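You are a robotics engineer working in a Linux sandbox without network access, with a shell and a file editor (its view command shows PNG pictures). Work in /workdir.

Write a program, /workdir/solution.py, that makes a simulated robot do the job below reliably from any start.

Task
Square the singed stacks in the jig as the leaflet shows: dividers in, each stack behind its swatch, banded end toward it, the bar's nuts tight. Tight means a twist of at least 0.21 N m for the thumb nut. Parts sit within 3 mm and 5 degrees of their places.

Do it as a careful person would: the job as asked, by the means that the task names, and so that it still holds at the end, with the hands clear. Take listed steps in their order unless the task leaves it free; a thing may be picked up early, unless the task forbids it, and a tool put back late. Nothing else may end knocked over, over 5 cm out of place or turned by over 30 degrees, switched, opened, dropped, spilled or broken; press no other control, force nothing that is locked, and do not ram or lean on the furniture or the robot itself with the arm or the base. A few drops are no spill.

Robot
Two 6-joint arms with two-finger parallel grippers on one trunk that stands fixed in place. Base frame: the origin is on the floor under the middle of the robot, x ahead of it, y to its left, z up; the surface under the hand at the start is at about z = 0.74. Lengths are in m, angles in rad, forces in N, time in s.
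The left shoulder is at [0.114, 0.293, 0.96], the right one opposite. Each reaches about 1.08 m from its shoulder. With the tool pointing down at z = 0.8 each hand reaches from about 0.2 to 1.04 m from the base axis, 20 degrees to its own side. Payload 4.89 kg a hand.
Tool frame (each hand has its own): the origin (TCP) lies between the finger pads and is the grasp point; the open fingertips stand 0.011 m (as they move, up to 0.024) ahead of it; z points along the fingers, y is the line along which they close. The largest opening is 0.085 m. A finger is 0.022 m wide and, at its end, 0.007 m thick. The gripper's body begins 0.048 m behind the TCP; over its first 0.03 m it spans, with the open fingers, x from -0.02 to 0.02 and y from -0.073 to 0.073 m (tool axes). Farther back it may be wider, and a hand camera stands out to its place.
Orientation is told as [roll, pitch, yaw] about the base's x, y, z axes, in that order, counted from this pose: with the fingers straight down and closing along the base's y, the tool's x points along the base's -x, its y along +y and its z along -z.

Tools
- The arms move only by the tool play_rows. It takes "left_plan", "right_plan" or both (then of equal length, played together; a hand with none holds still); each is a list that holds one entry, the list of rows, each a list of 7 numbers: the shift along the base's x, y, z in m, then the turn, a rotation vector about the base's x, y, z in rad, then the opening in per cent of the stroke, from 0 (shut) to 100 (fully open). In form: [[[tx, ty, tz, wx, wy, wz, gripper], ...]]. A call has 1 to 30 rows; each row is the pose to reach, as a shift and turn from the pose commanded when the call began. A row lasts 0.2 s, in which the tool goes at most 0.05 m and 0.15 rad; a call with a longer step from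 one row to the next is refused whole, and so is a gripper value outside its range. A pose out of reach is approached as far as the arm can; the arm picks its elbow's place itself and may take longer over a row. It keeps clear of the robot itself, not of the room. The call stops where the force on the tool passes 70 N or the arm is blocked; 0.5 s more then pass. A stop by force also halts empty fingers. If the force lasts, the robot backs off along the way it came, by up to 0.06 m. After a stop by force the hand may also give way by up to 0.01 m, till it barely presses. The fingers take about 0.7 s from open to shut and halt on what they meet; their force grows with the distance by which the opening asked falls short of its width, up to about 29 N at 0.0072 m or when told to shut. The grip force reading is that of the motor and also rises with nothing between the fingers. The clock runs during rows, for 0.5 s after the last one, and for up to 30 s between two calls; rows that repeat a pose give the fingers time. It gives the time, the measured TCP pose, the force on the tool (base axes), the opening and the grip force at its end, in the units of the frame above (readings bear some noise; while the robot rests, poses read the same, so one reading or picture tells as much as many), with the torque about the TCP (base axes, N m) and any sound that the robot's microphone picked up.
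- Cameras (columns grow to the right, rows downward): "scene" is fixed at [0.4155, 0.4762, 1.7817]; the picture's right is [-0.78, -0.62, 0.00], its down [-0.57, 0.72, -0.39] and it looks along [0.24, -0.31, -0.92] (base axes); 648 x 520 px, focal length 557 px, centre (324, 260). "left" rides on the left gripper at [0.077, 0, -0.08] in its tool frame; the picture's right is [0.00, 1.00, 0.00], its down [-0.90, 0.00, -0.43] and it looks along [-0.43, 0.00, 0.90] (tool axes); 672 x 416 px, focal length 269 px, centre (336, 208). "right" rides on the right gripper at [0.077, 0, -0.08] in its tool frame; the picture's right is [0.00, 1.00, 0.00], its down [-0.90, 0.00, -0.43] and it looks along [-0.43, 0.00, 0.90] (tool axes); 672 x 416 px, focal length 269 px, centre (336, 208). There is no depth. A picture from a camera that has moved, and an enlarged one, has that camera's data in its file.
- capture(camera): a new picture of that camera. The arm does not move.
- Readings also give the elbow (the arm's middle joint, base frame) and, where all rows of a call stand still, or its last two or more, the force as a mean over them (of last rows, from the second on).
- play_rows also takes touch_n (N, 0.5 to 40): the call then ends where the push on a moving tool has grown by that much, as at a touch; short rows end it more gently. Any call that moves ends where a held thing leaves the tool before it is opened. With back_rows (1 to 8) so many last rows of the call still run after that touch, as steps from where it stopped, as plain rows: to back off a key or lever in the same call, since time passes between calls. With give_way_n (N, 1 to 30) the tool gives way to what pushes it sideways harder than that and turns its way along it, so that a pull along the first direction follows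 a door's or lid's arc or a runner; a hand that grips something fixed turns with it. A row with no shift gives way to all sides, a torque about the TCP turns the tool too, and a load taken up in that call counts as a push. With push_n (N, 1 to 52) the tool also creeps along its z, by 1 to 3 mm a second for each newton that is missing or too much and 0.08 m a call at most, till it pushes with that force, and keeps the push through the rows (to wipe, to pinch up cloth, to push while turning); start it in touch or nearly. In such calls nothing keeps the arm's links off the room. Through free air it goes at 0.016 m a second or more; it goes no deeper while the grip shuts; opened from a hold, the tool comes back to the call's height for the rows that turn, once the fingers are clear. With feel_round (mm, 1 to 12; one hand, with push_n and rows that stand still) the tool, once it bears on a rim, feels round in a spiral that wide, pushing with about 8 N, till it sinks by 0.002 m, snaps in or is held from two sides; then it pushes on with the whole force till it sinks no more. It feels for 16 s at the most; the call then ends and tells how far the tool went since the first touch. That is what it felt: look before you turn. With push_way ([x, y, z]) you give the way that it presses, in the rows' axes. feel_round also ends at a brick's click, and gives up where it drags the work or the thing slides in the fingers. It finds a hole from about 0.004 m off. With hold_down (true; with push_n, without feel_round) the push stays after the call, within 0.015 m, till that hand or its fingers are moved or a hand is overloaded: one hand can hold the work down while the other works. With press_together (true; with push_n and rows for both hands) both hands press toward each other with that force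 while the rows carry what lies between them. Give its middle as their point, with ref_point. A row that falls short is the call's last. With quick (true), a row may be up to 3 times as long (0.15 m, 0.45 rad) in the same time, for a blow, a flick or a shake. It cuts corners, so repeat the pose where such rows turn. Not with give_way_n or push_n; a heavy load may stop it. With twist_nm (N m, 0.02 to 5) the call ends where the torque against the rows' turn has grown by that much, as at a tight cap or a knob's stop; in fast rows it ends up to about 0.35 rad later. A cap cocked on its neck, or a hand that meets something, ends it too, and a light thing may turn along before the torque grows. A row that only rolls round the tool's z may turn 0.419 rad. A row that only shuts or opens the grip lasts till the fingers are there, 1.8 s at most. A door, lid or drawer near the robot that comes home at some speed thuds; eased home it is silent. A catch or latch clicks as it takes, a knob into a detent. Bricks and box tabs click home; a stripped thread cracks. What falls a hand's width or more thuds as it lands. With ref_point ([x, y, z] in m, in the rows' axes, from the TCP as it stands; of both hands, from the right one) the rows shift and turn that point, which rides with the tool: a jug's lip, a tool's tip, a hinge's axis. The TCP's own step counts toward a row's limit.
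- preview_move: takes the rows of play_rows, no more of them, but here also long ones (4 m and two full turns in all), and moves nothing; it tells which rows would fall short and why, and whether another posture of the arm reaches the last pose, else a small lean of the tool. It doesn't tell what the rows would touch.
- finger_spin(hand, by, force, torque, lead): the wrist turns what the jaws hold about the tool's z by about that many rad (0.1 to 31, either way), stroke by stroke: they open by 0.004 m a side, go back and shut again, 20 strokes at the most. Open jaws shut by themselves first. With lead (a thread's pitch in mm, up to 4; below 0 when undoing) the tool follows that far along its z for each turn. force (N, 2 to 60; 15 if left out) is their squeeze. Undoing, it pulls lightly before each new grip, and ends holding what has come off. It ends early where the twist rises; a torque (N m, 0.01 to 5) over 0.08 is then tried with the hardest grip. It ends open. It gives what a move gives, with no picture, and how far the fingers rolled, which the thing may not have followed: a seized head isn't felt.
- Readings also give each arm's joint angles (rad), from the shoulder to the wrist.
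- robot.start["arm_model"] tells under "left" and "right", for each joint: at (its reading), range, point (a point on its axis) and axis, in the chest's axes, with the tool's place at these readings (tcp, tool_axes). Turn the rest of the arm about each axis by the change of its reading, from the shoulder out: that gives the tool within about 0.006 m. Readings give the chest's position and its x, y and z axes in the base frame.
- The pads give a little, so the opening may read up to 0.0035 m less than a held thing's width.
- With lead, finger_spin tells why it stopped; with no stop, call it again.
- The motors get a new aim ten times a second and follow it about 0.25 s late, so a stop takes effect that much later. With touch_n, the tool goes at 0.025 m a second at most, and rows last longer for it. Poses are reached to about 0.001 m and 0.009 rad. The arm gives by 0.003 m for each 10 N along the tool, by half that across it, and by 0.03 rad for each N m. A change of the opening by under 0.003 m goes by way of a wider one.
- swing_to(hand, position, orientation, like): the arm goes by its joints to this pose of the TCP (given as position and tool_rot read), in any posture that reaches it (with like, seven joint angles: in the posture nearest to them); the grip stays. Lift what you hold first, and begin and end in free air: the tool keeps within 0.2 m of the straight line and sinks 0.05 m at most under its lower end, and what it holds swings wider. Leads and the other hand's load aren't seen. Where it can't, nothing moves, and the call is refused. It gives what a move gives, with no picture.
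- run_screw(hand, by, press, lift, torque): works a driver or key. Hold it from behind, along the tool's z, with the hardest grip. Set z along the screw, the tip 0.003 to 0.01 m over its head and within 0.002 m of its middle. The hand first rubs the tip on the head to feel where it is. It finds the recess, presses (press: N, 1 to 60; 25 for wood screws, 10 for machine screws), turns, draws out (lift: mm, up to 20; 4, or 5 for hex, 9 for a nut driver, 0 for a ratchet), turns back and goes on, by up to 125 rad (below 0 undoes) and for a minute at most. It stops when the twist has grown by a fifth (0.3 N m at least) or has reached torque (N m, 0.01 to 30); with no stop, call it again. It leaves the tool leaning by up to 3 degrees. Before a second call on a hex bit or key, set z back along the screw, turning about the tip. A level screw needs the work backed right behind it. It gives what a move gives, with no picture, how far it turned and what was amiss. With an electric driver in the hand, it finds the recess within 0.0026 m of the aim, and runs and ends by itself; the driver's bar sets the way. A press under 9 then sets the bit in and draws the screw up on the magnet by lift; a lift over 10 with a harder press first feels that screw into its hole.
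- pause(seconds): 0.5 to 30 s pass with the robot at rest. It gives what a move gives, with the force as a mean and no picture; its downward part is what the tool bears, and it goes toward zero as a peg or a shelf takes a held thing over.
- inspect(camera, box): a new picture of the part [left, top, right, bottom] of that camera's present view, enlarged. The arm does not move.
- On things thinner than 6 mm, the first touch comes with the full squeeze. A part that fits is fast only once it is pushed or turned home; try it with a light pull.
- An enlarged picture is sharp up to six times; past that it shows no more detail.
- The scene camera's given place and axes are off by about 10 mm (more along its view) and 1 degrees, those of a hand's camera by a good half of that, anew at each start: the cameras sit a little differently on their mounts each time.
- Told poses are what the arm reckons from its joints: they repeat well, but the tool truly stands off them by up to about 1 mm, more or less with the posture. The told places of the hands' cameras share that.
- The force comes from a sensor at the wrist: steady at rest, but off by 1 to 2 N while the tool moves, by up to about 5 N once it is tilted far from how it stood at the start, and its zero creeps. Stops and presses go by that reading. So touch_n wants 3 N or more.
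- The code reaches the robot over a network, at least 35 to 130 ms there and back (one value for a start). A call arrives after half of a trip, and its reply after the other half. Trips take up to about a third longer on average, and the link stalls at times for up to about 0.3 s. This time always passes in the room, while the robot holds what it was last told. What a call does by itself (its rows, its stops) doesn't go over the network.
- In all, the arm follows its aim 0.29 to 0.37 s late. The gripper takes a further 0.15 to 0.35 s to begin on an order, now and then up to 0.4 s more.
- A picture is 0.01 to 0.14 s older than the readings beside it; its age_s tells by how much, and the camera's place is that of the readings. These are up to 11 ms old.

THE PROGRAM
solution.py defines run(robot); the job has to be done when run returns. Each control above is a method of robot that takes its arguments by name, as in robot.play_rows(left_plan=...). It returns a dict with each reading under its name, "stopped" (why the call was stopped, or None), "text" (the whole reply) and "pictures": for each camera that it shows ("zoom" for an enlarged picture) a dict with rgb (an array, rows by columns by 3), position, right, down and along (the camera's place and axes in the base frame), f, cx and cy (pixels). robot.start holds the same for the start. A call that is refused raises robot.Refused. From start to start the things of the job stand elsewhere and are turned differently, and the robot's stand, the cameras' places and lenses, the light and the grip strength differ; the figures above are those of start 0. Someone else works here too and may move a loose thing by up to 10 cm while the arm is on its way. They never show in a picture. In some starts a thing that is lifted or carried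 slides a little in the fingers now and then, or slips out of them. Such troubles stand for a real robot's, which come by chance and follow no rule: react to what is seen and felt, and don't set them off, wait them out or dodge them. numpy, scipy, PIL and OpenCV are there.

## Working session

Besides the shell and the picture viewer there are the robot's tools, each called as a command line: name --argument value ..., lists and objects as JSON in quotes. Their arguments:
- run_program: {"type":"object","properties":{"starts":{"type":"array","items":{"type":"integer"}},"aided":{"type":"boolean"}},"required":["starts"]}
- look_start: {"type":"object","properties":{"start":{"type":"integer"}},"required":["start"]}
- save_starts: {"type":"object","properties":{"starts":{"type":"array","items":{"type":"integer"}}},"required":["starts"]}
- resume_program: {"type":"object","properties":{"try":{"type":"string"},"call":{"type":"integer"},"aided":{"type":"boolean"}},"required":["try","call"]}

Start 0 reads:
t: 0.0
left_position: [0.4665, 0.4479, 1.0031]
left_tool_rot: [0.0, 0.0, 0.0]
left_ft_force: [0.0, 0.0, 0.0]
left_ft_torque: [0.0, 0.0, 0.0]
left_grip_width: 0.0852
left_gripper_force: 0.1
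left_joint angles: [-0.403, -0.201, 0.0, 2.112, 1.911, 1.571, -0.403]
left_elbow: [-0.015, 0.3799, 1.376]
right_position: [0.5593, -0.0318, 0.9932]
right_tool_rot: [0.0, 0.0, 0.0]
right_ft_force: [0.0, 0.0, 0.0]
right_ft_torque: [0.0, 0.0, 0.0]
right_grip_width: 0.0852
right_gripper_force: 0.1
right_joint angles: [0.447, 0.351, 0.0, 1.541, 1.892, 1.571, 0.447]
right_elbow: [0.189, -0.351, 1.3593]
chest position: [0.0001, 0.0001, 0.9599]
chest axes: [[1.0, 0.0, 0.0], [0.0, 1.0, 0.0], [0.0, 0.0, 1.0]]
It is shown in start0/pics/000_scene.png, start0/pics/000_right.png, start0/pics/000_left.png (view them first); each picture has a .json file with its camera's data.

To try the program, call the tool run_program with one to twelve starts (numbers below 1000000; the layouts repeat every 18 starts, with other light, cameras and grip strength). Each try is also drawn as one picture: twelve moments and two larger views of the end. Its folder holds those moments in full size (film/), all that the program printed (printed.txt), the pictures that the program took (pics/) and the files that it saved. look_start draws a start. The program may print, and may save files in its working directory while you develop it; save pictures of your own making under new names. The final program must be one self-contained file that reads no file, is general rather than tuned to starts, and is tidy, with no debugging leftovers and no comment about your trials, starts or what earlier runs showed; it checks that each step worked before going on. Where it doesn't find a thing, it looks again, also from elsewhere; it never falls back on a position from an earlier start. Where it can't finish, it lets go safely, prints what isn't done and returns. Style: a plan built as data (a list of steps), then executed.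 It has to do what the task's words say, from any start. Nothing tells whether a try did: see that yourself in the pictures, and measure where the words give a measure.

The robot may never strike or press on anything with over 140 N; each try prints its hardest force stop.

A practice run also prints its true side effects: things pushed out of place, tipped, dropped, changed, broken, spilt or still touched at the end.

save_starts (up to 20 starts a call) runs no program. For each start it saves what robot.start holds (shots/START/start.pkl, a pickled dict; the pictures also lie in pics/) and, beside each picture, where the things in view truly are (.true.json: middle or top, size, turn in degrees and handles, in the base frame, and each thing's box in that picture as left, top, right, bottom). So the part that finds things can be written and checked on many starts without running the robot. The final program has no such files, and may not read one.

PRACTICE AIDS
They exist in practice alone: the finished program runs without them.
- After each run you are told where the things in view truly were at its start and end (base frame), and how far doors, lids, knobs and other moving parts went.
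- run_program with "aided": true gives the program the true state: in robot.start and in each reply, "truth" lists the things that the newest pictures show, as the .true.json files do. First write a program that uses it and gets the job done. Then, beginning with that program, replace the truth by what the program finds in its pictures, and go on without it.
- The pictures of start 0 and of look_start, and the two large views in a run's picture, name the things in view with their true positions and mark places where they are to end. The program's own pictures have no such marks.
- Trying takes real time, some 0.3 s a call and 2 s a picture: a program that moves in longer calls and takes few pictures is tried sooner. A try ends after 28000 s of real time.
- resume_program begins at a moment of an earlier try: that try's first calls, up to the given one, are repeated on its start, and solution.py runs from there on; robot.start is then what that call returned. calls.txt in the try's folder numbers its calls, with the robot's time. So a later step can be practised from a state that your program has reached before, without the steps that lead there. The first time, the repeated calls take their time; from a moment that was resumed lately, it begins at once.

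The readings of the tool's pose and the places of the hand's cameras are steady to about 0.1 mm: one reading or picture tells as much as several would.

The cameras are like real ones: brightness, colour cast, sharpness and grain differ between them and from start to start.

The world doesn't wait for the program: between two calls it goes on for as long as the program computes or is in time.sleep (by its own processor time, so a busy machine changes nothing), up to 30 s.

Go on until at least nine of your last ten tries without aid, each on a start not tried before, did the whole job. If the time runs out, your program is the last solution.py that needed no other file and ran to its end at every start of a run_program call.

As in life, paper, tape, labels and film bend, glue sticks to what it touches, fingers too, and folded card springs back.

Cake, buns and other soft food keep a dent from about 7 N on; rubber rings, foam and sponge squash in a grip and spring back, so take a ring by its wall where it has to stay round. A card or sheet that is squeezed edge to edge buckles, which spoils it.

```bash
cd /workdir; ls -laR . | head -50; cat start0/pics/*.json; nproc; free -g; python3 -V; pip list 2>/dev/null
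```

```text
.:
total 16
drwxr-xr-x  4 agent agent 4096 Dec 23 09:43 .
drwxr-xr-x 22 root  root  4096 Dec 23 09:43 ..
drwxr-xr-x  2 agent agent 4096 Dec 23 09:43 pics
drwxr-xr-x  3 agent agent 4096 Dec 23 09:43 start0

./pics:
total 8
drwxr-xr-x 2 agent agent 4096 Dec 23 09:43 .
drwxr-xr-x 4 agent agent 4096 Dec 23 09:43 ..

./start0:
total 12
drwxr-xr-x 3 agent agent 4096 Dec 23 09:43 .
drwxr-xr-x 4 agent agent 4096 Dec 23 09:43 ..
drwxr-xr-x 2 agent agent 4096 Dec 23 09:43 pics

./start0/pics:
total 1348
drwxr-xr-x 2 agent agent   4096 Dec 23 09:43 .
drwxr-xr-x 3 agent agent   4096 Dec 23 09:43 ..
-rw-r--r-- 1 agent agent    196 Jan  1  1970 000_left.json
-rw-r--r-- 1 agent agent 346916 Jan  1  1970 000_left.png
-rw-r--r-- 1 agent agent    194 Jan  1  1970 000_right.json
-rw-r--r-- 1 agent agent 451059 Jan  1  1970 000_right.png
-rw-r--r-- 1 agent agent    199 Jan  1  1970 000_scene.json
-rw-r--r-- 1 agent agent 556565 Jan  1  1970 000_scene.png
{"position": [0.3901, 0.4474, 1.0835], "right": [-0.0006, 1.0, -0.0012], "down": [0.9028, 0.001, 0.4302], "along": [0.4302, -0.0008, -0.9028], "f": 269.3, "cx": 336.0, "cy": 208.0, "age_s": 0.029}{"position": [0.4824, -0.0316, 1.0734], "right": [-0.0008, 1.0, -0.0005], "down": [0.9023, 0.001, 0.431], "along": [0.431, -0.0001, -0.9023], "f": 269.3, "cx": 336.0, "cy": 208.0, "age_s": 0.02}{"position": [0.4155, 0.4762, 1.7817], "right": [-0.7834, -0.6215, 0.0], "down": [-0.5714, 0.7202, -0.3936], "along": [0.2446, -0.3083, -0.9193], "f": 556.7, "cx": 324.0, "cy": 260.0, "age_s": 0.055}2
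               total        used        free      shared  buff/cache   available
Mem:               3           0           3           0           0           3
Swap:              0           0           0
Python 3.13.15
```

View /workdir/start0/pics/000_scene.png

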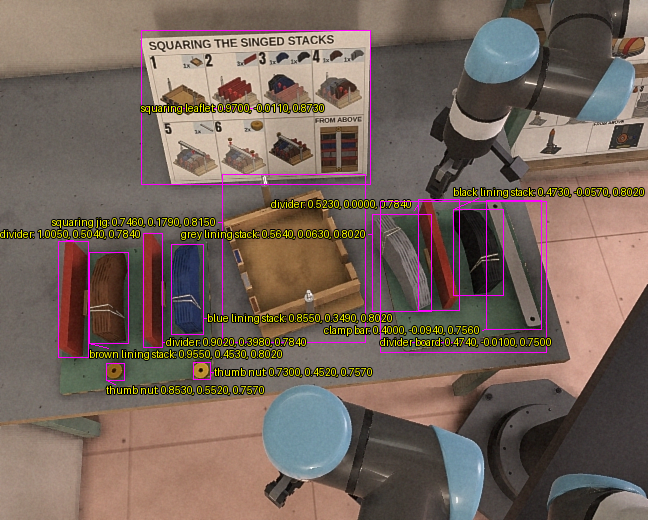

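View /workdir/start0/pics/000_right.png

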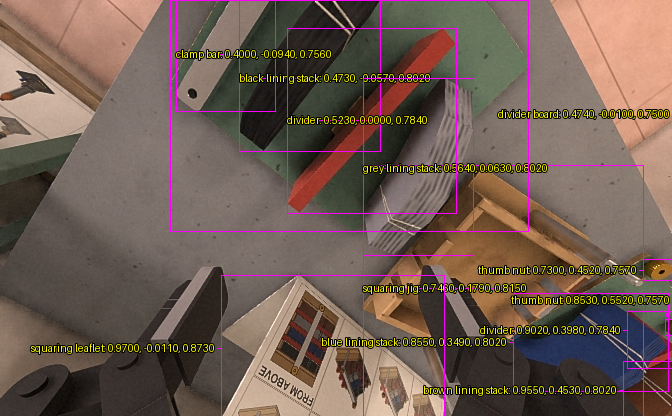

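View /workdir/start0/pics/000_left.png

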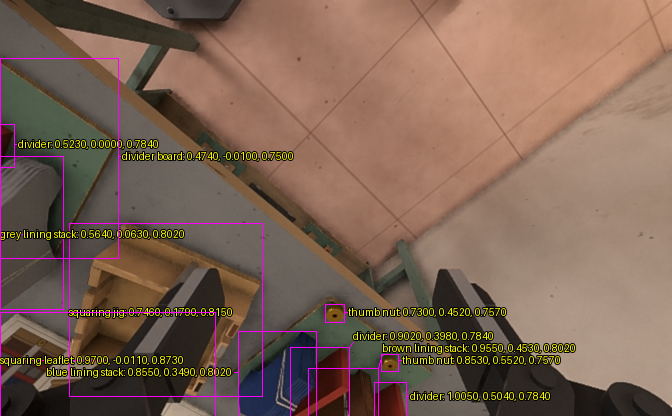

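save_starts --starts '[0,1,2,3,4,5,6,7,8,9,10,11,12,13,14,15,16,17]'

```text
shots/0: start.pkl, pics/000_scene.true.json, pics/000_right.true.json, pics/000_left.true.json
shots/1: start.pkl, pics/000_scene.true.json, pics/000_right.true.json, pics/000_left.true.json
shots/2: start.pkl, pics/000_scene.true.json, pics/000_right.true.json, pics/000_left.true.json
shots/3: start.pkl, pics/000_scene.true.json, pics/000_right.true.json, pics/000_left.true.json
shots/4: start.pkl, pics/000_scene.true.json, pics/000_right.true.json, pics/000_left.true.json
shots/5: start.pkl, pics/000_scene.true.json, pics/000_right.true.json, pics/000_left.true.json
shots/6: start.pkl, pics/000_scene.true.json, pics/000_right.true.json, pics/000_left.true.json
shots/7: start.pkl, pics/000_scene.true.json, pics/000_right.true.json, pics/000_left.true.json
shots/8: start.pkl, pics/000_scene.true.json, pics/000_right.true.json, pics/000_left.true.json
shots/9: start.pkl, pics/000_scene.true.json, pics/000_right.true.json, pics/000_left.true.json
shots/10: start.pkl, pics/000_scene.true.json, pics/000_right.true.json, pics/000_left.true.json
shots/11: start.pkl, pics/000_scene.true.json, pics/000_right.true.json, pics/000_left.true.json
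shots/12: start.pkl, pics/000_scene.true.json, pics/000_right.true.json, pics/000_left.true.json
shots/13: start.pkl, pics/000_scene.true.json, pics/000_right.true.json, pics/000_left.true.json
shots/14: start.pkl, pics/000_scene.true.json, pics/000_right.true.json, pics/000_left.true.json
shots/15: start.pkl, pics/000_scene.true.json, pics/000_right.true.json, pics/000_left.true.json
shots/16: start.pkl, pics/000_scene.true.json, pics/000_right.true.json, pics/000_left.true.json
shots/17: start.pkl, pics/000_scene.true.json, pics/000_right.true.json, pics/000_left.true.json
```

```bash
cd /workdir; ls -R shots | head -40; ls pics | head; python3 -c "import numpy, scipy, cv2, PIL; print(numpy.__version__, scipy.__version__, cv2.__version__, PIL.__version__)"; python3 -c "import matplotlib; print(matplotlib.__version__)"; python3 -c "import torch"; python3 -c "import sklearn"; which gcc g++
```

```text
shots:
0
1
10
11
12
13
14
15
16
17
2
3
4
5
6
7
8
9

shots/0:
pics
start.pkl

shots/0/pics:
000_left.json
000_left.png
000_left.true.json
000_right.json
000_right.png
000_right.true.json
000_scene.json
000_scene.png
000_scene.true.json

shots/1:
pics
start.pkl

shots/1/pics:
2.3.5 1.16.1 4.12.0 12.3.0Traceback (most recent call last):
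  File "<string>", line 1, in <module>
    import matplotlib; print(matplotlib.__version__)
    ^^^^^^^^^^^^^^^^^
ModuleNotFoundError: No module named 'matplotlib'
Traceback (most recent call last):
  File "<string>", line 1, in <module>
    import torch
ModuleNotFoundError: No module named 'torch'
Traceback (most recent call last):
  File "<string>", line 1, in <module>
    import sklearn
ModuleNotFoundError: No module named 'sklearn'
which: no gcc in (/usr/local/sbin:/usr/local/bin:/usr/sbin:/usr/bin:/sbin:/bin)
which: no g++ in (/usr/local/sbin:/usr/local/bin:/usr/sbin:/usr/bin:/sbin:/bin)
```

```bash
cd /workdir; cat shots/0/pics/000_scene.true.json; echo; python3 -c "
import pickle
d=pickle.load(open('shots/0/start.pkl','rb'))
for k,v in d.items():
    if k!='pictures': print(k,':',v)
print({k:{a:(b if a!='rgb' else b.shape) for a,b in v.items()} for k,v in d['pictures'].items()})
"
mkdir -p tmp; python3 -c "
from PIL import Image
for g in range(3):
    im=Image.new('RGB',(648*3,520*2))
    for i in range(6):
        im.paste(Image.open(f'shots/{g*6+i}/pics/000_scene.png'),((i%3)*648,(i//3)*520))
    im.save(f'tmp/scenes{g}.png')
"
```

```text
{"time_s": 0.0, "things": [{"name": "squaring jig", "centre": [0.746, 0.179, 0.815], "size": [0.274, 0.206, 0.151], "yaw": 149.0, "tilt": 0, "foot_top_z": [0.74, 0.891], "box": [222, 174, 365, 342]}, {"name": "black lining stack", "centre": [0.473, -0.057, 0.802], "size": [0.032, 0.178, 0.106], "yaw": -132.0, "tilt": 0, "foot_top_z": [0.749, 0.855], "box": [453, 209, 503, 295]}, {"name": "blue lining stack", "centre": [0.855, 0.349, 0.802], "size": [0.032, 0.178, 0.106], "yaw": -134.0, "tilt": 0, "foot_top_z": [0.749, 0.855], "box": [171, 244, 203, 334]}, {"name": "grey lining stack", "centre": [0.564, 0.063, 0.802], "size":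 [0.032, 0.178, 0.106], "yaw": 65.0, "tilt": 0, "foot_top_z": [0.749, 0.855], "box": [372, 214, 431, 311]}, {"name": "brown lining stack", "centre": [0.955, 0.453, 0.802], "size": [0.032, 0.178, 0.106], "yaw": -134.0, "tilt": 0, "foot_top_z": [0.749, 0.855], "box": [89, 252, 128, 343]}, {"name": "divider", "centre": [1.005, 0.504, 0.784], "size": [0.016, 0.206, 0.07], "yaw": -134.0, "tilt": 0, "foot_top_z": [0.749, 0.819], "box": [58, 241, 88, 357]}, {"name": "divider", "centre": [0.902, 0.398, 0.784], "size": [0.016, 0.206, 0.07], "yaw": -134.0, "tilt": 0, "foot_top_z": [0.749, 0.819], "box": [143, 233, 162, 347]}, {"name": "divider", "centre": [0.523, 0.0, 0.784], "size": [0.016, 0.206, 0.07], "yaw": -132.0, "tilt": 0, "foot_top_z": [0.749, 0.819], "box": [418, 199, 459, 310]}, {"name": "clamp bar", "centre": [0.4, -0.094, 0.756], "size": [0.274, 0.028, 0.014], "yaw": -42.0, "tilt": 0, "foot_top_z": [0.749, 0.763], "box": [486, 200, 541, 329]}, {"name": "thumb nut", "centre": [0.853, 0.552, 0.757], "size": [0.03, 0.03, 0.017], "yaw": 136.0, "tilt": 0, "foot_top_z": [0.749, 0.766], "box": [106, 363, 124, 380]}, {"name": "thumb nut", "centre": [0.73, 0.452, 0.757], "size": [0.03, 0.03, 0.017], "yaw": -47.0, "tilt": 0, "foot_top_z": [0.749, 0.766], "box": [193, 362, 210, 379]}, {"name": "divider board", "centre": [0.474, -0.01, 0.75], "size": [0.28, 0.28, 0.021], "yaw": -132.0, "tilt": 0, "foot_top_z": [0.74, 0.761], "box": [380, 201, 546, 352]}, {"name": "squaring leaflet", "centre": [0.97, -0.011, 0.873], "size": [0.42, 0.193, 0.265], "yaw": -139.0, "tilt": 0, "foot_top_z": [0.74, 1.005], "box": [141, 30, 370, 184]}]}
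stopped : None
text : t: 0.0
left_position: [0.4665, 0.4479, 1.0031]
left_tool_rot: [0.0, 0.0, 0.0]
left_ft_force: [0.0, 0.0, 0.0]
left_ft_torque: [0.0, 0.0, 0.0]
left_grip_width: 0.0852
left_gripper_force: 0.1
left_joint angles: [-0.403, -0.201, 0.0, 2.112, 1.911, 1.571, -0.403]
left_elbow: [-0.015, 0.3799, 1.376]
right_position: [0.5593, -0.0318, 0.9932]
right_tool_rot: [0.0, 0.0, 0.0]
right_ft_force: [0.0, 0.0, 0.0]
right_ft_torque: [0.0, 0.0, 0.0]
right_grip_width: 0.0852
right_gripper_force: 0.1
right_joint angles: [0.447, 0.351, 0.0, 1.541, 1.892, 1.571, 0.447]
right_elbow: [0.189, -0.351, 1.3593]
chest position: [0.0001, 0.0001, 0.9599]
chest axes: [[1.0, 0.0, 0.0], [0.0, 1.0, 0.0], [0.0, 0.0, 1.0]]
t : 0.0
left_position : [0.4665, 0.4479, 1.0031]
left_tool_rot : [0.0, 0.0, 0.0]
left_ft_force : [0.0, 0.0, 0.0]
left_ft_torque : [0.0, 0.0, 0.0]
left_grip_width : 0.0852
left_gripper_force : 0.1
left_joint angles : [-0.403, -0.201, 0.0, 2.112, 1.911, 1.571, -0.403]
left_elbow : [-0.015, 0.3799, 1.376]
right_position : [0.5593, -0.0318, 0.9932]
right_tool_rot : [0.0, 0.0, 0.0]
right_ft_force : [0.0, 0.0, 0.0]
right_ft_torque : [0.0, 0.0, 0.0]
right_grip_width : 0.0852
right_gripper_force : 0.1
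right_joint angles : [0.447, 0.351, 0.0, 1.541, 1.892, 1.571, 0.447]
right_elbow : [0.189, -0.351, 1.3593]
chest position : [0.0001, 0.0001, 0.9599]
chest axes : [[1.0, 0.0, 0.0], [0.0, 1.0, 0.0], [0.0, 0.0, 1.0]]
arm_model : {'left': {'at': [-0.40369, -0.20054, 0.0, 2.11255, 1.91166, 1.5708, -0.40369], 'range': [[-2.96706, 2.96706], [-1.65806, 1.95477], [0.0, 0.0], [0.03491, 2.86234], [-1.15192, 4.76475], [-2.96706, 2.96706], [-3.05433, 3.05433]], 'point': [[0.06, 0.42, 0.0], [0.1142, 0.2931, 0.0], [0.1142, 0.2931, 0.0], [-0.0151, 0.3803, 0.4165], [0.3246, 0.5254, 0.2853], [0.3745, 0.4086, 0.2853], [0.4664, 0.4479, 0.1853]], 'axis': [[0.0, 0.0, -1.0], [-0.3928, 0.9196, 0.0], [0.0, 0.0, 0.0], [-0.3928, 0.9196, 0.0], [0.3928, -0.9196, 0.0], [0.9196, 0.3928, -0.0002], [0.0002, 0.0001, 1.0]], 'slides': [False, False, False, False, False, False, False], 'tcp': [0.4664, 0.4479, 0.0433], 'tool_axes': [[-1.0, 0.0, 0.0002], [0.0, 1.0, -0.0001], [-0.0002, -0.0001, -1.0]]}, 'right': {'at': [0.4468, 0.35116, 0.0, 1.54113, 1.89264, 1.5708, 0.44646], 'range': [[-2.96706, 2.96706], [-1.65806, 1.95477], [0.0, 0.0], [0.03491, 2.86234], [-1.15192, 4.76475], [-2.96706, 2.96706], [-3.05433, 3.05433]], 'point': [[0.06, -0.42, 0.0], [0.0004, -0.2956, 0.0], [0.0004, -0.2956, 0.0], [0.1888, -0.3505, 0.3991], [0.5242, -0.1898, 0.2752], [0.4693, -0.0753, 0.2752], [0.5595, -0.032, 0.1753]], 'axis': [[0.0, 0.0, 1.0], [-0.4321, 0.9018, 0.0], [0.0, 0.0, 0.0], [-0.4321, 0.9018, 0.0], [0.4321, -0.9018, 0.0], [-0.9018, -0.4321, -0.0004], [0.0003, 0.0002, -1.0]], 'slides': [False, False, False, False, False, False, False], 'tcp': [0.5596, -0.032, 0.0332], 'tool_axes': [[-1.0, -0.0003, -0.0003], [-0.0003, 1.0, 0.0002], [0.0003, 0.0002, -1.0]]}}
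{'scene': {'position': array([0.4155, 0.4762, 1.7817]), 'right': array([-0.7834, -0.6215,  0.    ]), 'down': array([-0.5714,  0.7202, -0.3936]), 'along': array([ 0.2446, -0.3083, -0.9193]), 'f': 556.7, 'cx': 324.0, 'cy': 260.0, 'age_s': 0.055, 'rgb': (520, 648, 3)}, 'right': {'position': array([ 0.4824, -0.0316,  1.0734]), 'right': array([-8.e-04,  1.e+00, -5.e-04]), 'down': array([0.9023, 0.001 , 0.431 ]), 'along': array([ 4.310e-01, -1.000e-04, -9.023e-01]), 'f': 269.3, 'cx': 336.0, 'cy': 208.0, 'age_s': 0.02, 'rgb': (416, 672, 3)}, 'left': {'position': array([0.3901, 0.4474, 1.0835]), 'right': array([-6.0e-04,  1.0e+00, -1.2e-03]), 'down': array([0.9028, 0.001 , 0.4302]), 'along': array([ 4.302e-01, -8.000e-04, -9.028e-01]), 'f': 269.3, 'cx': 336.0, 'cy': 208.0, 'age_s': 0.029, 'rgb': (416, 672, 3)}}
```

View /workdir/tmp/scenes0.png

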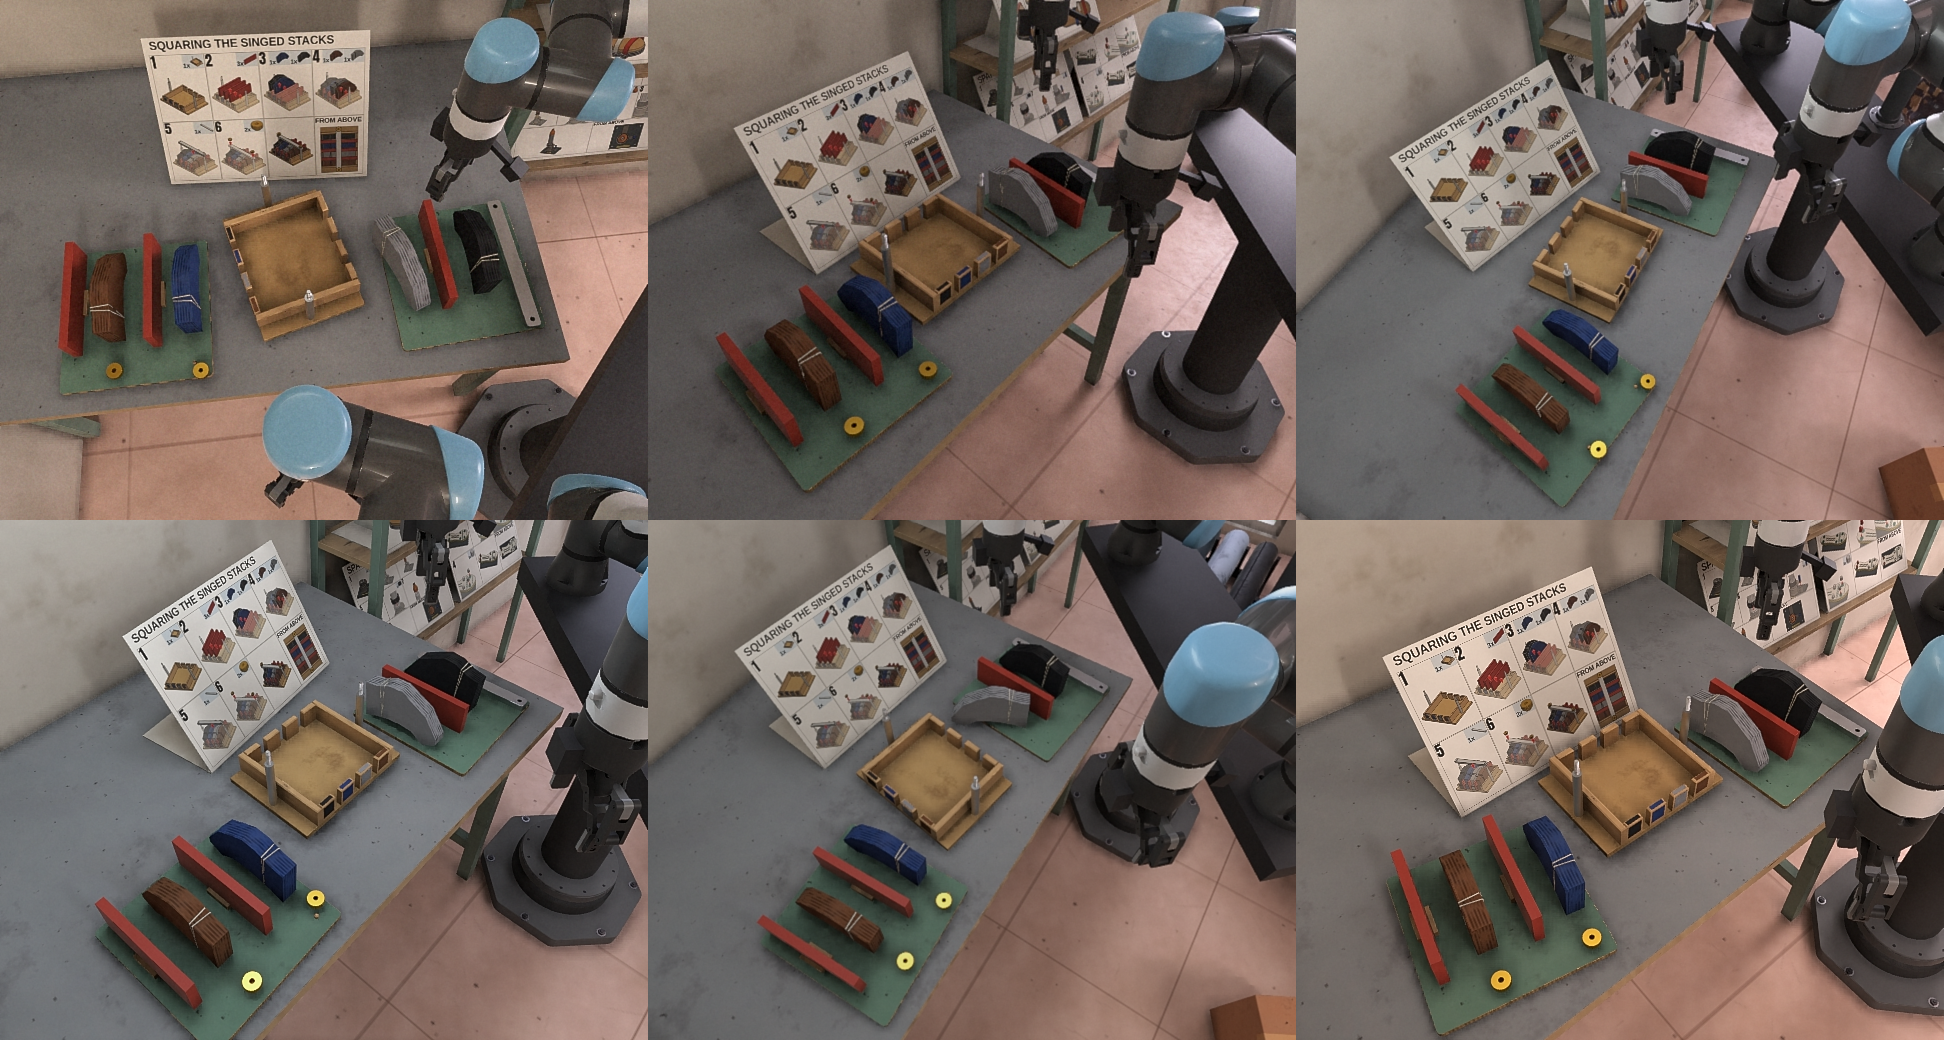

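View /workdir/tmp/scenes1.png

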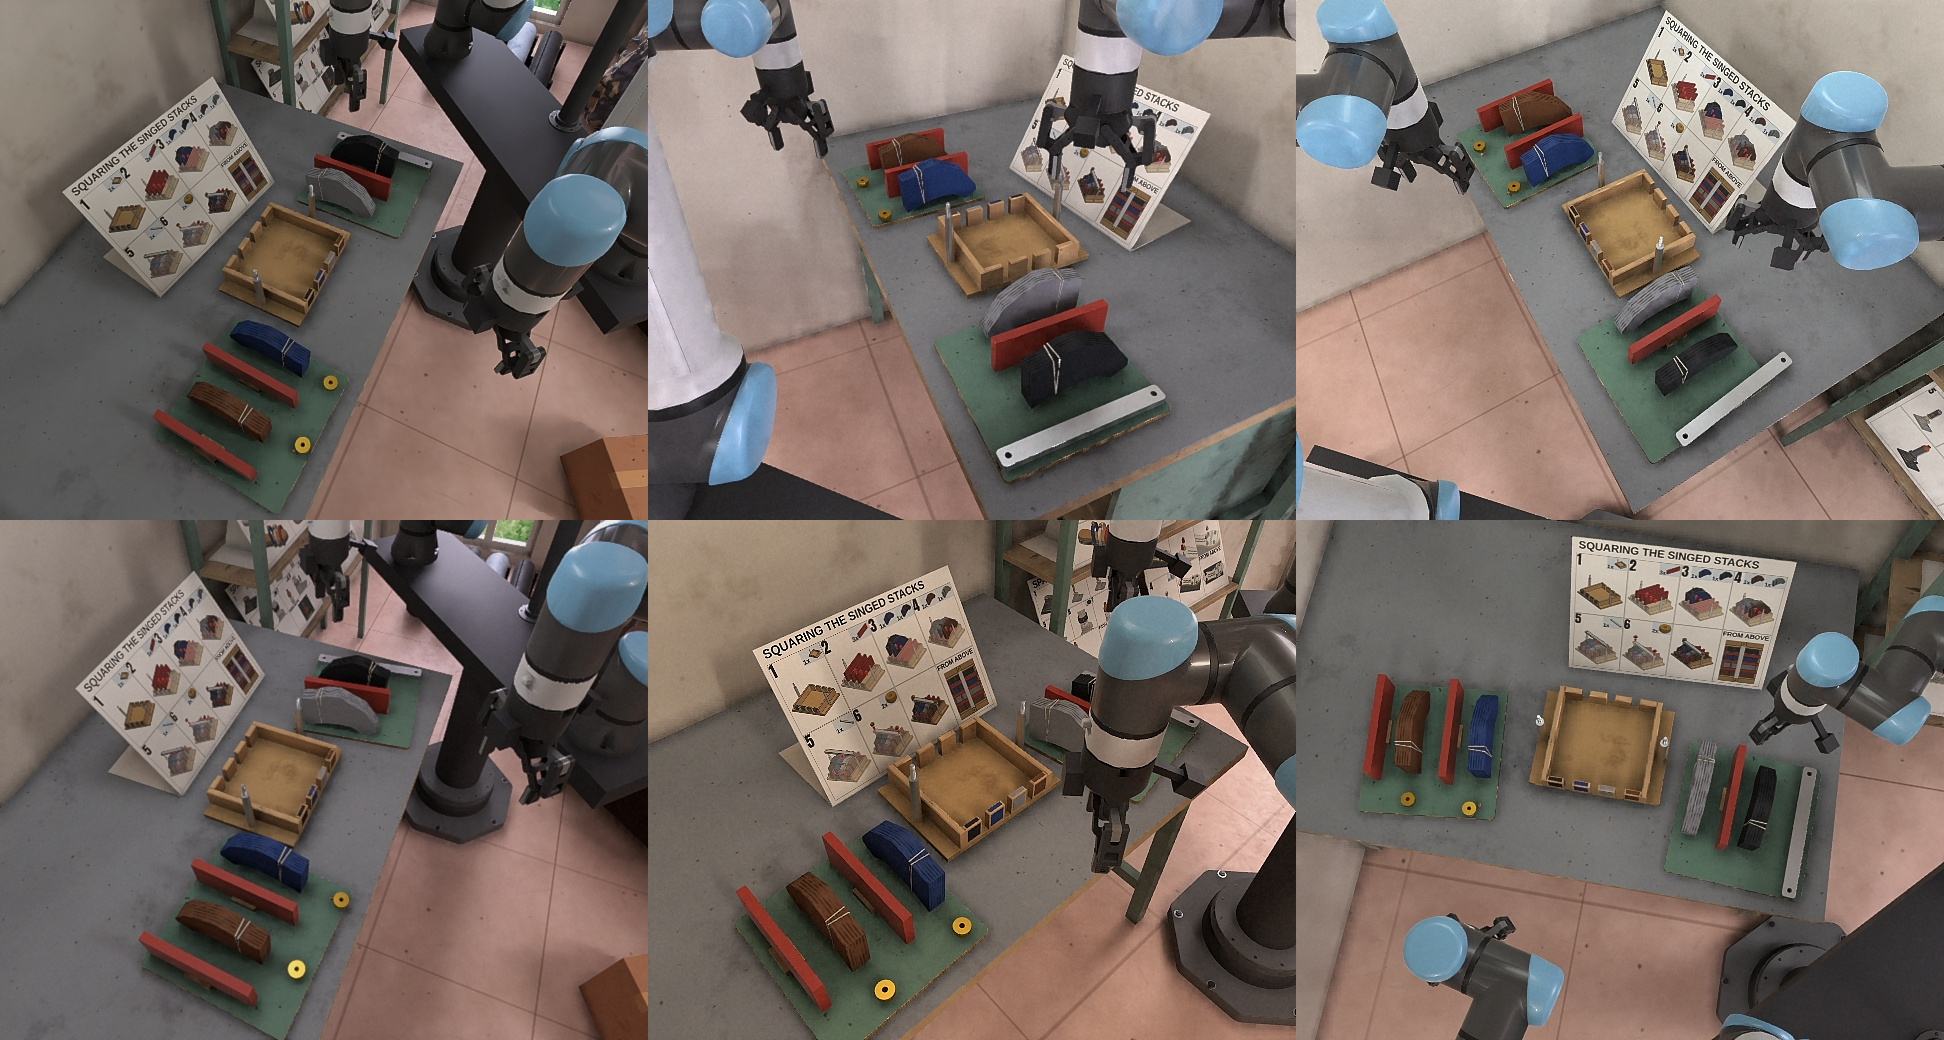

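View /workdir/tmp/scenes2.png

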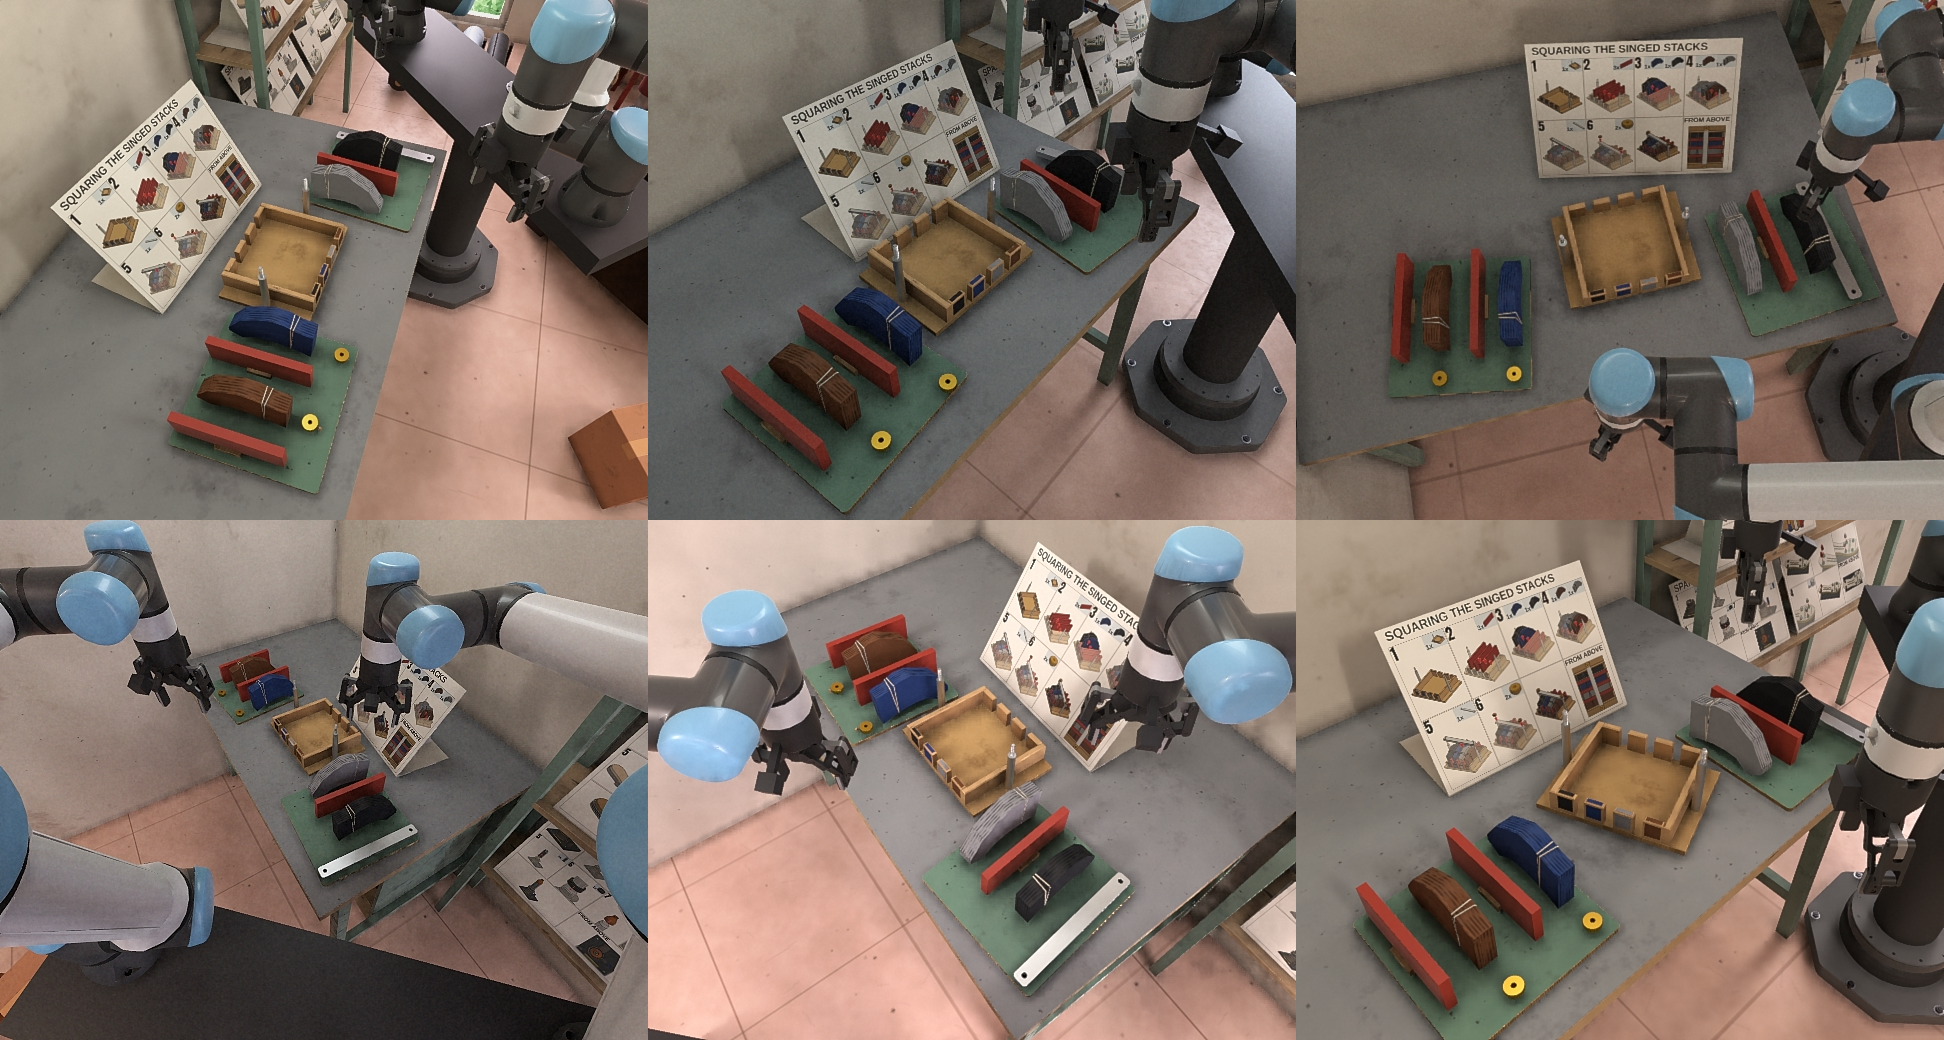

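```bash
cd /workdir; cat > tmp/tab.py <<'E'
import json,pickle,numpy as np
for s in range(18):
    d=pickle.load(open(f'shots/{s}/start.pkl','rb'))
    T={}
    for c in ['scene','left','right']:
        for t in json.load(open(f'shots/{s}/pics/000_{c}.true.json'))['things']:
            T[(t['name'],tuple(t['centre']))]=t
    print(s,'L',d['left_position'],'R',d['right_position'],'chest',d['chest position'],'cam',d['pictures']['scene']['position'],d['pictures']['scene']['f'],d['pictures']['left']['f'],d['pictures']['right']['f'])
    print('   ','; '.join(f"{t['name'].replace(' lining stack','').replace('squaring ','')} {t['centre'][0]:.3f} {t['centre'][1]:.3f} {t['foot_top_z'][0]:.3f} {t['yaw']:.0f}" for t in T.values()))
E
python3 tmp/tab.py
cat > solution.py <<'E'
def run(robot):
    r = robot.inspect(camera="scene", box=[140, 28, 372, 186])
    r = robot.inspect(camera="scene", box=[140, 48, 260, 120])
    r = robot.inspect(camera="scene", box=[255, 48, 375, 120])
    r = robot.inspect(camera="scene", box=[150, 112, 270, 186])
    r = robot.inspect(camera="scene", box=[255, 112, 375, 186])
    r = robot.inspect(camera="scene", box=[210, 170, 380, 345])
    print({k: (v if k != 'rgb' else v.shape) for k, v in r['pictures']['zoom'].items()})
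    print(r['text'])
E
```

```text
0 L [0.4665, 0.4479, 1.0031] R [0.5593, -0.0318, 0.9932] chest [0.0001, 0.0001, 0.9599] cam [0.4155 0.4762 1.7817] 556.7 269.3 269.3
    jig 0.746 0.179 0.740 149; black 0.473 -0.057 0.749 -132; blue 0.855 0.349 0.749 -134; grey 0.564 0.063 0.749 65; brown 0.955 0.453 0.749 -134; divider 1.005 0.504 0.749 -134; divider 0.902 0.398 0.749 -134; divider 0.523 0.000 0.749 -132; clamp bar 0.400 -0.094 0.749 -42; thumb nut 0.853 0.552 0.749 136; thumb nut 0.730 0.452 0.749 -47; divider board 0.474 -0.010 0.740 -132; leaflet 0.970 -0.011 0.740 -139
1 L [0.5322, 0.3698, 1.0024] R [0.5816, -0.1182, 1.0138] chest [0.0001, -0.0002, 0.9602] cam [0.7685 0.906  1.5081] 546.0 269.3 269.3
    jig 0.796 0.120 0.740 -135; black 0.537 -0.078 0.749 -140; blue 0.903 0.290 0.749 -138; grey 0.617 0.005 0.749 39; brown 1.010 0.386 0.749 -138; divider 1.064 0.434 0.749 -138; divider 0.953 0.336 0.749 -138; divider 0.564 -0.038 0.749 -141; clamp bar 0.427 -0.110 0.749 -51; thumb nut 0.915 0.492 0.749 132; thumb nut 0.808 0.396 0.749 132; divider board 0.514 -0.040 0.740 -141; leaflet 0.955 -0.061 0.740 -133
2 L [0.481, 0.3677, 1.0979] R [0.5605, -0.0119, 1.0496] chest [0.0001, -0.0, 0.9601] cam [0.8924 0.7585 1.6667] 483.4 269.3 269.3
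    jig 0.761 0.156 0.740 -135; black 0.482 -0.060 0.749 -133; blue 0.857 0.357 0.749 -145; grey 0.581 0.045 0.749 47; brown 0.975 0.439 0.749 -145; divider 1.034 0.480 0.749 -145; divider 0.913 0.396 0.749 -145; divider 0.534 -0.004 0.749 -133; clamp bar 0.408 -0.095 0.749 -43; thumb nut 0.878 0.567 0.749 68; thumb nut 0.752 0.475 0.749 -143; divider board 0.485 -0.013 0.740 -133; leaflet 0.910 -0.085 0.740 -150
3 L [0.4748, 0.5245, 1.0619] R [0.5598, 0.0188, 1.061] chest [0.0002, 0.0001, 0.9601] cam [0.7732 0.9245 1.5894] 565.3 269.3 269.3
    jig 0.761 0.156 0.740 -135; black 0.477 -0.053 0.749 -133; blue 0.878 0.384 0.749 -133; grey 0.576 0.052 0.749 47; brown 0.976 0.490 0.749 -133; divider 1.025 0.542 0.749 -133; divider 0.924 0.434 0.749 -133; divider 0.529 0.003 0.749 -133; clamp bar 0.403 -0.087 0.749 -43; thumb nut 0.872 0.586 0.749 137; thumb nut 0.774 0.456 0.749 67; divider board 0.480 -0.006 0.740 -133; leaflet 0.920 -0.069 0.740 -127
4 L [0.5322, 0.5315, 1.1001] R [0.5594, -0.0389, 1.0154] chest [-0.0001, 0.0001, 0.96] cam [0.7908 0.7763 1.6906] 498.0 269.3 269.3
    jig 0.750 0.194 0.740 127; black 0.466 -0.041 0.749 -141; blue 0.873 0.361 0.749 -132; grey 0.596 0.061 0.738 -108; brown 0.969 0.468 0.749 -132; divider 1.016 0.522 0.749 -132; divider 0.918 0.412 0.749 -132; divider 0.525 0.008 0.749 -141; clamp bar 0.388 -0.066 0.749 -51; thumb nut 0.863 0.563 0.749 138; thumb nut 0.777 0.470 0.749 52; divider board 0.475 0.005 0.740 -141; leaflet 0.881 -0.091 0.740 -141
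5 L [0.4939, 0.5175, 1.0504] R [0.5599, -0.023, 1.0014] chest [-0.0, -0.0, 0.9599] cam [0.719  0.9177 1.6405] 632.7 269.3 269.3
    jig 0.761 0.156 0.740 -135; black 0.493 -0.060 0.749 -131; blue 0.869 0.365 0.749 -146; grey 0.586 0.049 0.749 49; brown 0.989 0.445 0.749 -146; divider 1.049 0.485 0.749 -146; divider 0.926 0.402 0.749 -146; divider 0.542 -0.002 0.749 -131; clamp bar 0.420 -0.098 0.749 -41; thumb nut 0.910 0.563 0.749 124; thumb nut 0.790 0.483 0.749 124; divider board 0.493 -0.013 0.740 -131
6 L [0.5672, 0.567, 1.061] R [0.5602, -0.0185, 1.0436] chest [-0.0, -0.0002, 0.9602] cam [0.8683 0.7416 1.681 ] 465.6 269.3 269.3
    jig 0.761 0.156 0.740 -135; black 0.484 -0.065 0.749 -135; blue 0.859 0.363 0.749 -138; grey 0.585 0.037 0.749 45; brown 0.965 0.461 0.749 -138; divider 1.018 0.509 0.749 -138; divider 0.909 0.409 0.749 -138; divider 0.537 -0.011 0.749 -135; clamp bar 0.409 -0.098 0.749 -45; thumb nut 0.850 0.562 0.749 -11; thumb nut 0.763 0.468 0.749 132; divider board 0.488 -0.018 0.740 -135; leaflet 0.947 -0.050 0.740 -144
7 L [0.6094, 0.5171, 0.9933] R [0.5604, -0.0037, 1.0648] chest [-0.0001, -0.0002, 0.96] cam [-0.072  -0.0895  1.4343] 528.3 269.3 269.3
    jig 0.763 0.175 0.740 137; black 0.468 -0.036 0.749 -135; blue 0.876 0.378 0.749 -133; grey 0.569 0.066 0.749 45; brown 0.975 0.482 0.749 -133; divider 1.024 0.535 0.749 -133; divider 0.922 0.427 0.749 -133; divider 0.521 0.018 0.749 -135; clamp bar 0.393 -0.069 0.749 -45; thumb nut 0.871 0.580 0.749 137; thumb nut 0.764 0.460 0.749 133; divider board 0.472 0.010 0.740 -135; stack board 0.928 0.477 0.740 -133
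8 L [0.5732, 0.4375, 1.0571] R [0.5978, -0.1, 1.0498] chest [0.0, 0.0, 0.9601] cam [0.1752 0.0304 1.6757] 484.4 269.3 269.3
    jig 0.761 0.156 0.740 -135; black 0.487 -0.050 0.749 -133; blue 0.890 0.365 0.749 -131; grey 0.584 0.055 0.749 47; brown 1.009 0.462 0.749 -150; divider 1.033 0.527 0.749 -131; divider 0.935 0.416 0.749 -131; divider 0.538 0.006 0.749 -133; clamp bar 0.447 -0.135 0.749 141; thumb nut 0.894 0.578 0.749 38; thumb nut 0.797 0.448 0.748 87; divider board 0.489 -0.003 0.740 -133
9 L [0.5241, 0.5811, 1.0806] R [0.5584, 0.0459, 1.025] chest [-0.0001, 0.0001, 0.9601] cam [0.9243 0.8667 1.6162] 487.0 269.3 269.3
    jig 0.761 0.226 0.740 -135; black 0.488 0.033 0.749 -134; blue 0.852 0.420 0.749 -138; grey 0.563 0.130 0.749 53; brown 0.959 0.517 0.749 -138; divider 1.013 0.565 0.749 -138; divider 0.902 0.466 0.749 -138; divider 0.523 0.075 0.749 -127; clamp bar 0.408 -0.029 0.749 -37; thumb nut 0.864 0.622 0.749 132; thumb nut 0.746 0.540 0.749 128; divider board 0.475 0.061 0.740 -127; leaflet 0.884 -0.036 0.740 -134
10 L [0.618, 0.4097, 0.9942] R [0.5598, -0.0285, 1.0181] chest [-0.0001, 0.0001, 0.96] cam [0.734  0.8593 1.559 ] 587.0 269.3 269.3
    jig 0.796 0.120 0.740 -135; black 0.524 -0.063 0.749 55; blue 0.889 0.321 0.749 -133; grey 0.609 0.015 0.749 55; brown 0.987 0.426 0.749 -133; divider 1.037 0.479 0.749 -133; divider 0.936 0.370 0.749 -133; divider 0.569 -0.041 0.749 -125; clamp bar 0.457 -0.147 0.749 -35; thumb nut 0.884 0.523 0.749 137; thumb nut 0.785 0.418 0.749 137; divider board 0.522 -0.056 0.740 -125; stack board 0.941 0.420 0.740 -133; leaflet 0.968 -0.036 0.740 -133
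11 L [0.5291, 0.5587, 1.0222] R [0.5539, -0.0866, 0.993] chest [-0.0002, 0.0, 0.96] cam [0.3927 0.4027 2.1888] 714.3 269.3 269.3
    jig 0.761 0.156 0.740 -135; black 0.471 -0.023 0.749 -142; blue 0.913 0.344 0.749 -129; grey 0.568 0.056 0.749 42; brown 1.003 0.457 0.749 -129; divider 1.048 0.513 0.749 -129; divider 0.955 0.398 0.749 -129; divider 0.517 0.010 0.749 -138; clamp bar 0.384 -0.069 0.749 -48; thumb nut 0.892 0.546 0.749 141; thumb nut 0.805 0.454 0.749 -32; divider board 0.467 0.006 0.740 -138; leaflet 0.884 -0.109 0.740 -132
12 L [0.4873, 0.4742, 1.0723] R [0.4724, 0.0323, 1.1001] chest [-0.0001, 0.0, 0.96] cam [0.9701 0.8185 1.6341] 469.1 269.3 269.3
    jig 0.761 0.226 0.740 -135; black 0.449 0.032 0.749 -138; blue 0.862 0.394 0.749 -133; grey 0.556 0.129 0.749 42; brown 0.960 0.499 0.749 -133; divider 1.009 0.551 0.749 -133; divider 0.908 0.444 0.749 -133; divider 0.505 0.083 0.749 -138; clamp bar 0.373 0.003 0.749 -48; thumb nut 0.869 0.582 0.749 113; thumb nut 0.758 0.491 0.749 137; divider board 0.456 0.078 0.740 -138
13 L [0.5128, 0.3819, 1.0699] R [0.5602, -0.0067, 1.0565] chest [-0.0, -0.0, 0.9599] cam [0.7482 0.9139 1.5412] 569.6 269.3 269.3
    jig 0.761 0.156 0.740 -135; black 0.467 -0.048 0.749 -141; blue 0.882 0.322 0.749 -130; grey 0.579 0.044 0.749 39; brown 0.975 0.433 0.749 -130; divider 1.021 0.488 0.749 -130; divider 0.926 0.375 0.749 -130; divider 0.526 0.001 0.749 -141; clamp bar 0.425 -0.128 0.749 -33; thumb nut 0.866 0.524 0.749 140; thumb nut 0.766 0.430 0.749 -36; divider board 0.476 -0.002 0.740 -141; leaflet 0.851 -0.076 0.740 -137
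14 L [0.5563, 0.5613, 1.0244] R [0.4713, 0.0504, 0.9975] chest [-0.0, 0.0, 0.9599] cam [0.4589 0.7003 2.1402] 714.3 269.3 269.3
    jig 0.761 0.226 0.740 -135; black 0.458 0.012 0.749 -131; blue 0.885 0.450 0.749 -145; grey 0.552 0.121 0.749 49; brown 1.003 0.533 0.749 -145; divider 1.062 0.574 0.749 -145; divider 0.940 0.489 0.749 -145; divider 0.507 0.070 0.749 -131; clamp bar 0.410 -0.007 0.749 -40; thumb nut 0.921 0.649 0.749 125; thumb nut 0.803 0.567 0.749 125; divider board 0.459 0.059 0.740 -131; leaflet 0.885 -0.015 0.740 -147
15 L [0.4634, 0.4203, 1.0683] R [0.5593, 0.0387, 1.0284] chest [-0.0001, 0.0, 0.9599] cam [-0.0021  0.0193  1.4896] 322.4 269.3 269.3
    jig 0.761 0.226 0.740 -135; black 0.465 0.016 0.749 -140; blue 0.907 0.420 0.749 -130; grey 0.574 0.109 0.749 40; brown 0.999 0.531 0.749 -130; divider 1.045 0.587 0.749 -130; divider 0.950 0.473 0.749 -130; divider 0.523 0.065 0.749 -140; clamp bar 0.388 -0.010 0.749 -50; thumb nut 0.889 0.622 0.749 140; thumb nut 0.797 0.511 0.749 140; divider board 0.473 0.062 0.740 -140; leaflet 0.876 0.002 0.740 -142
16 L [0.5067, 0.3196, 1.0014] R [0.6122, -0.1288, 1.0529] chest [-0.0, -0.0001, 0.96] cam [0.1264 0.02   1.6197] 503.4 269.3 269.3
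    jig 0.796 0.120 0.740 -135; black 0.505 -0.072 0.749 -129; blue 0.900 0.285 0.749 -137; grey 0.595 0.040 0.749 51; brown 1.006 0.383 0.749 -137; divider 1.058 0.432 0.749 -137; divider 0.950 0.331 0.749 -137; divider 0.552 -0.013 0.749 -129; clamp bar 0.434 -0.113 0.749 -39; thumb nut 0.912 0.469 0.749 -138; thumb nut 0.806 0.368 0.749 -159; divider board 0.504 -0.025 0.740 -129
17 L [0.4835, 0.5023, 0.9944] R [0.5599, -0.0199, 1.0214] chest [-0.0, 0.0001, 0.9602] cam [0.7483 0.9699 1.537 ] 626.5 269.3 269.3
    jig 0.743 0.166 0.740 159; black 0.459 -0.041 0.749 -135; blue 0.897 0.359 0.749 -133; grey 0.561 0.061 0.749 45; brown 0.995 0.464 0.749 -133; divider 1.044 0.517 0.749 -133; divider 0.943 0.409 0.749 -133; divider 0.513 0.013 0.749 -135; clamp bar 0.384 -0.074 0.749 -45; thumb nut 0.891 0.561 0.749 137; thumb nut 0.793 0.456 0.749 137; divider board 0.463 0.006 0.740 -135
```

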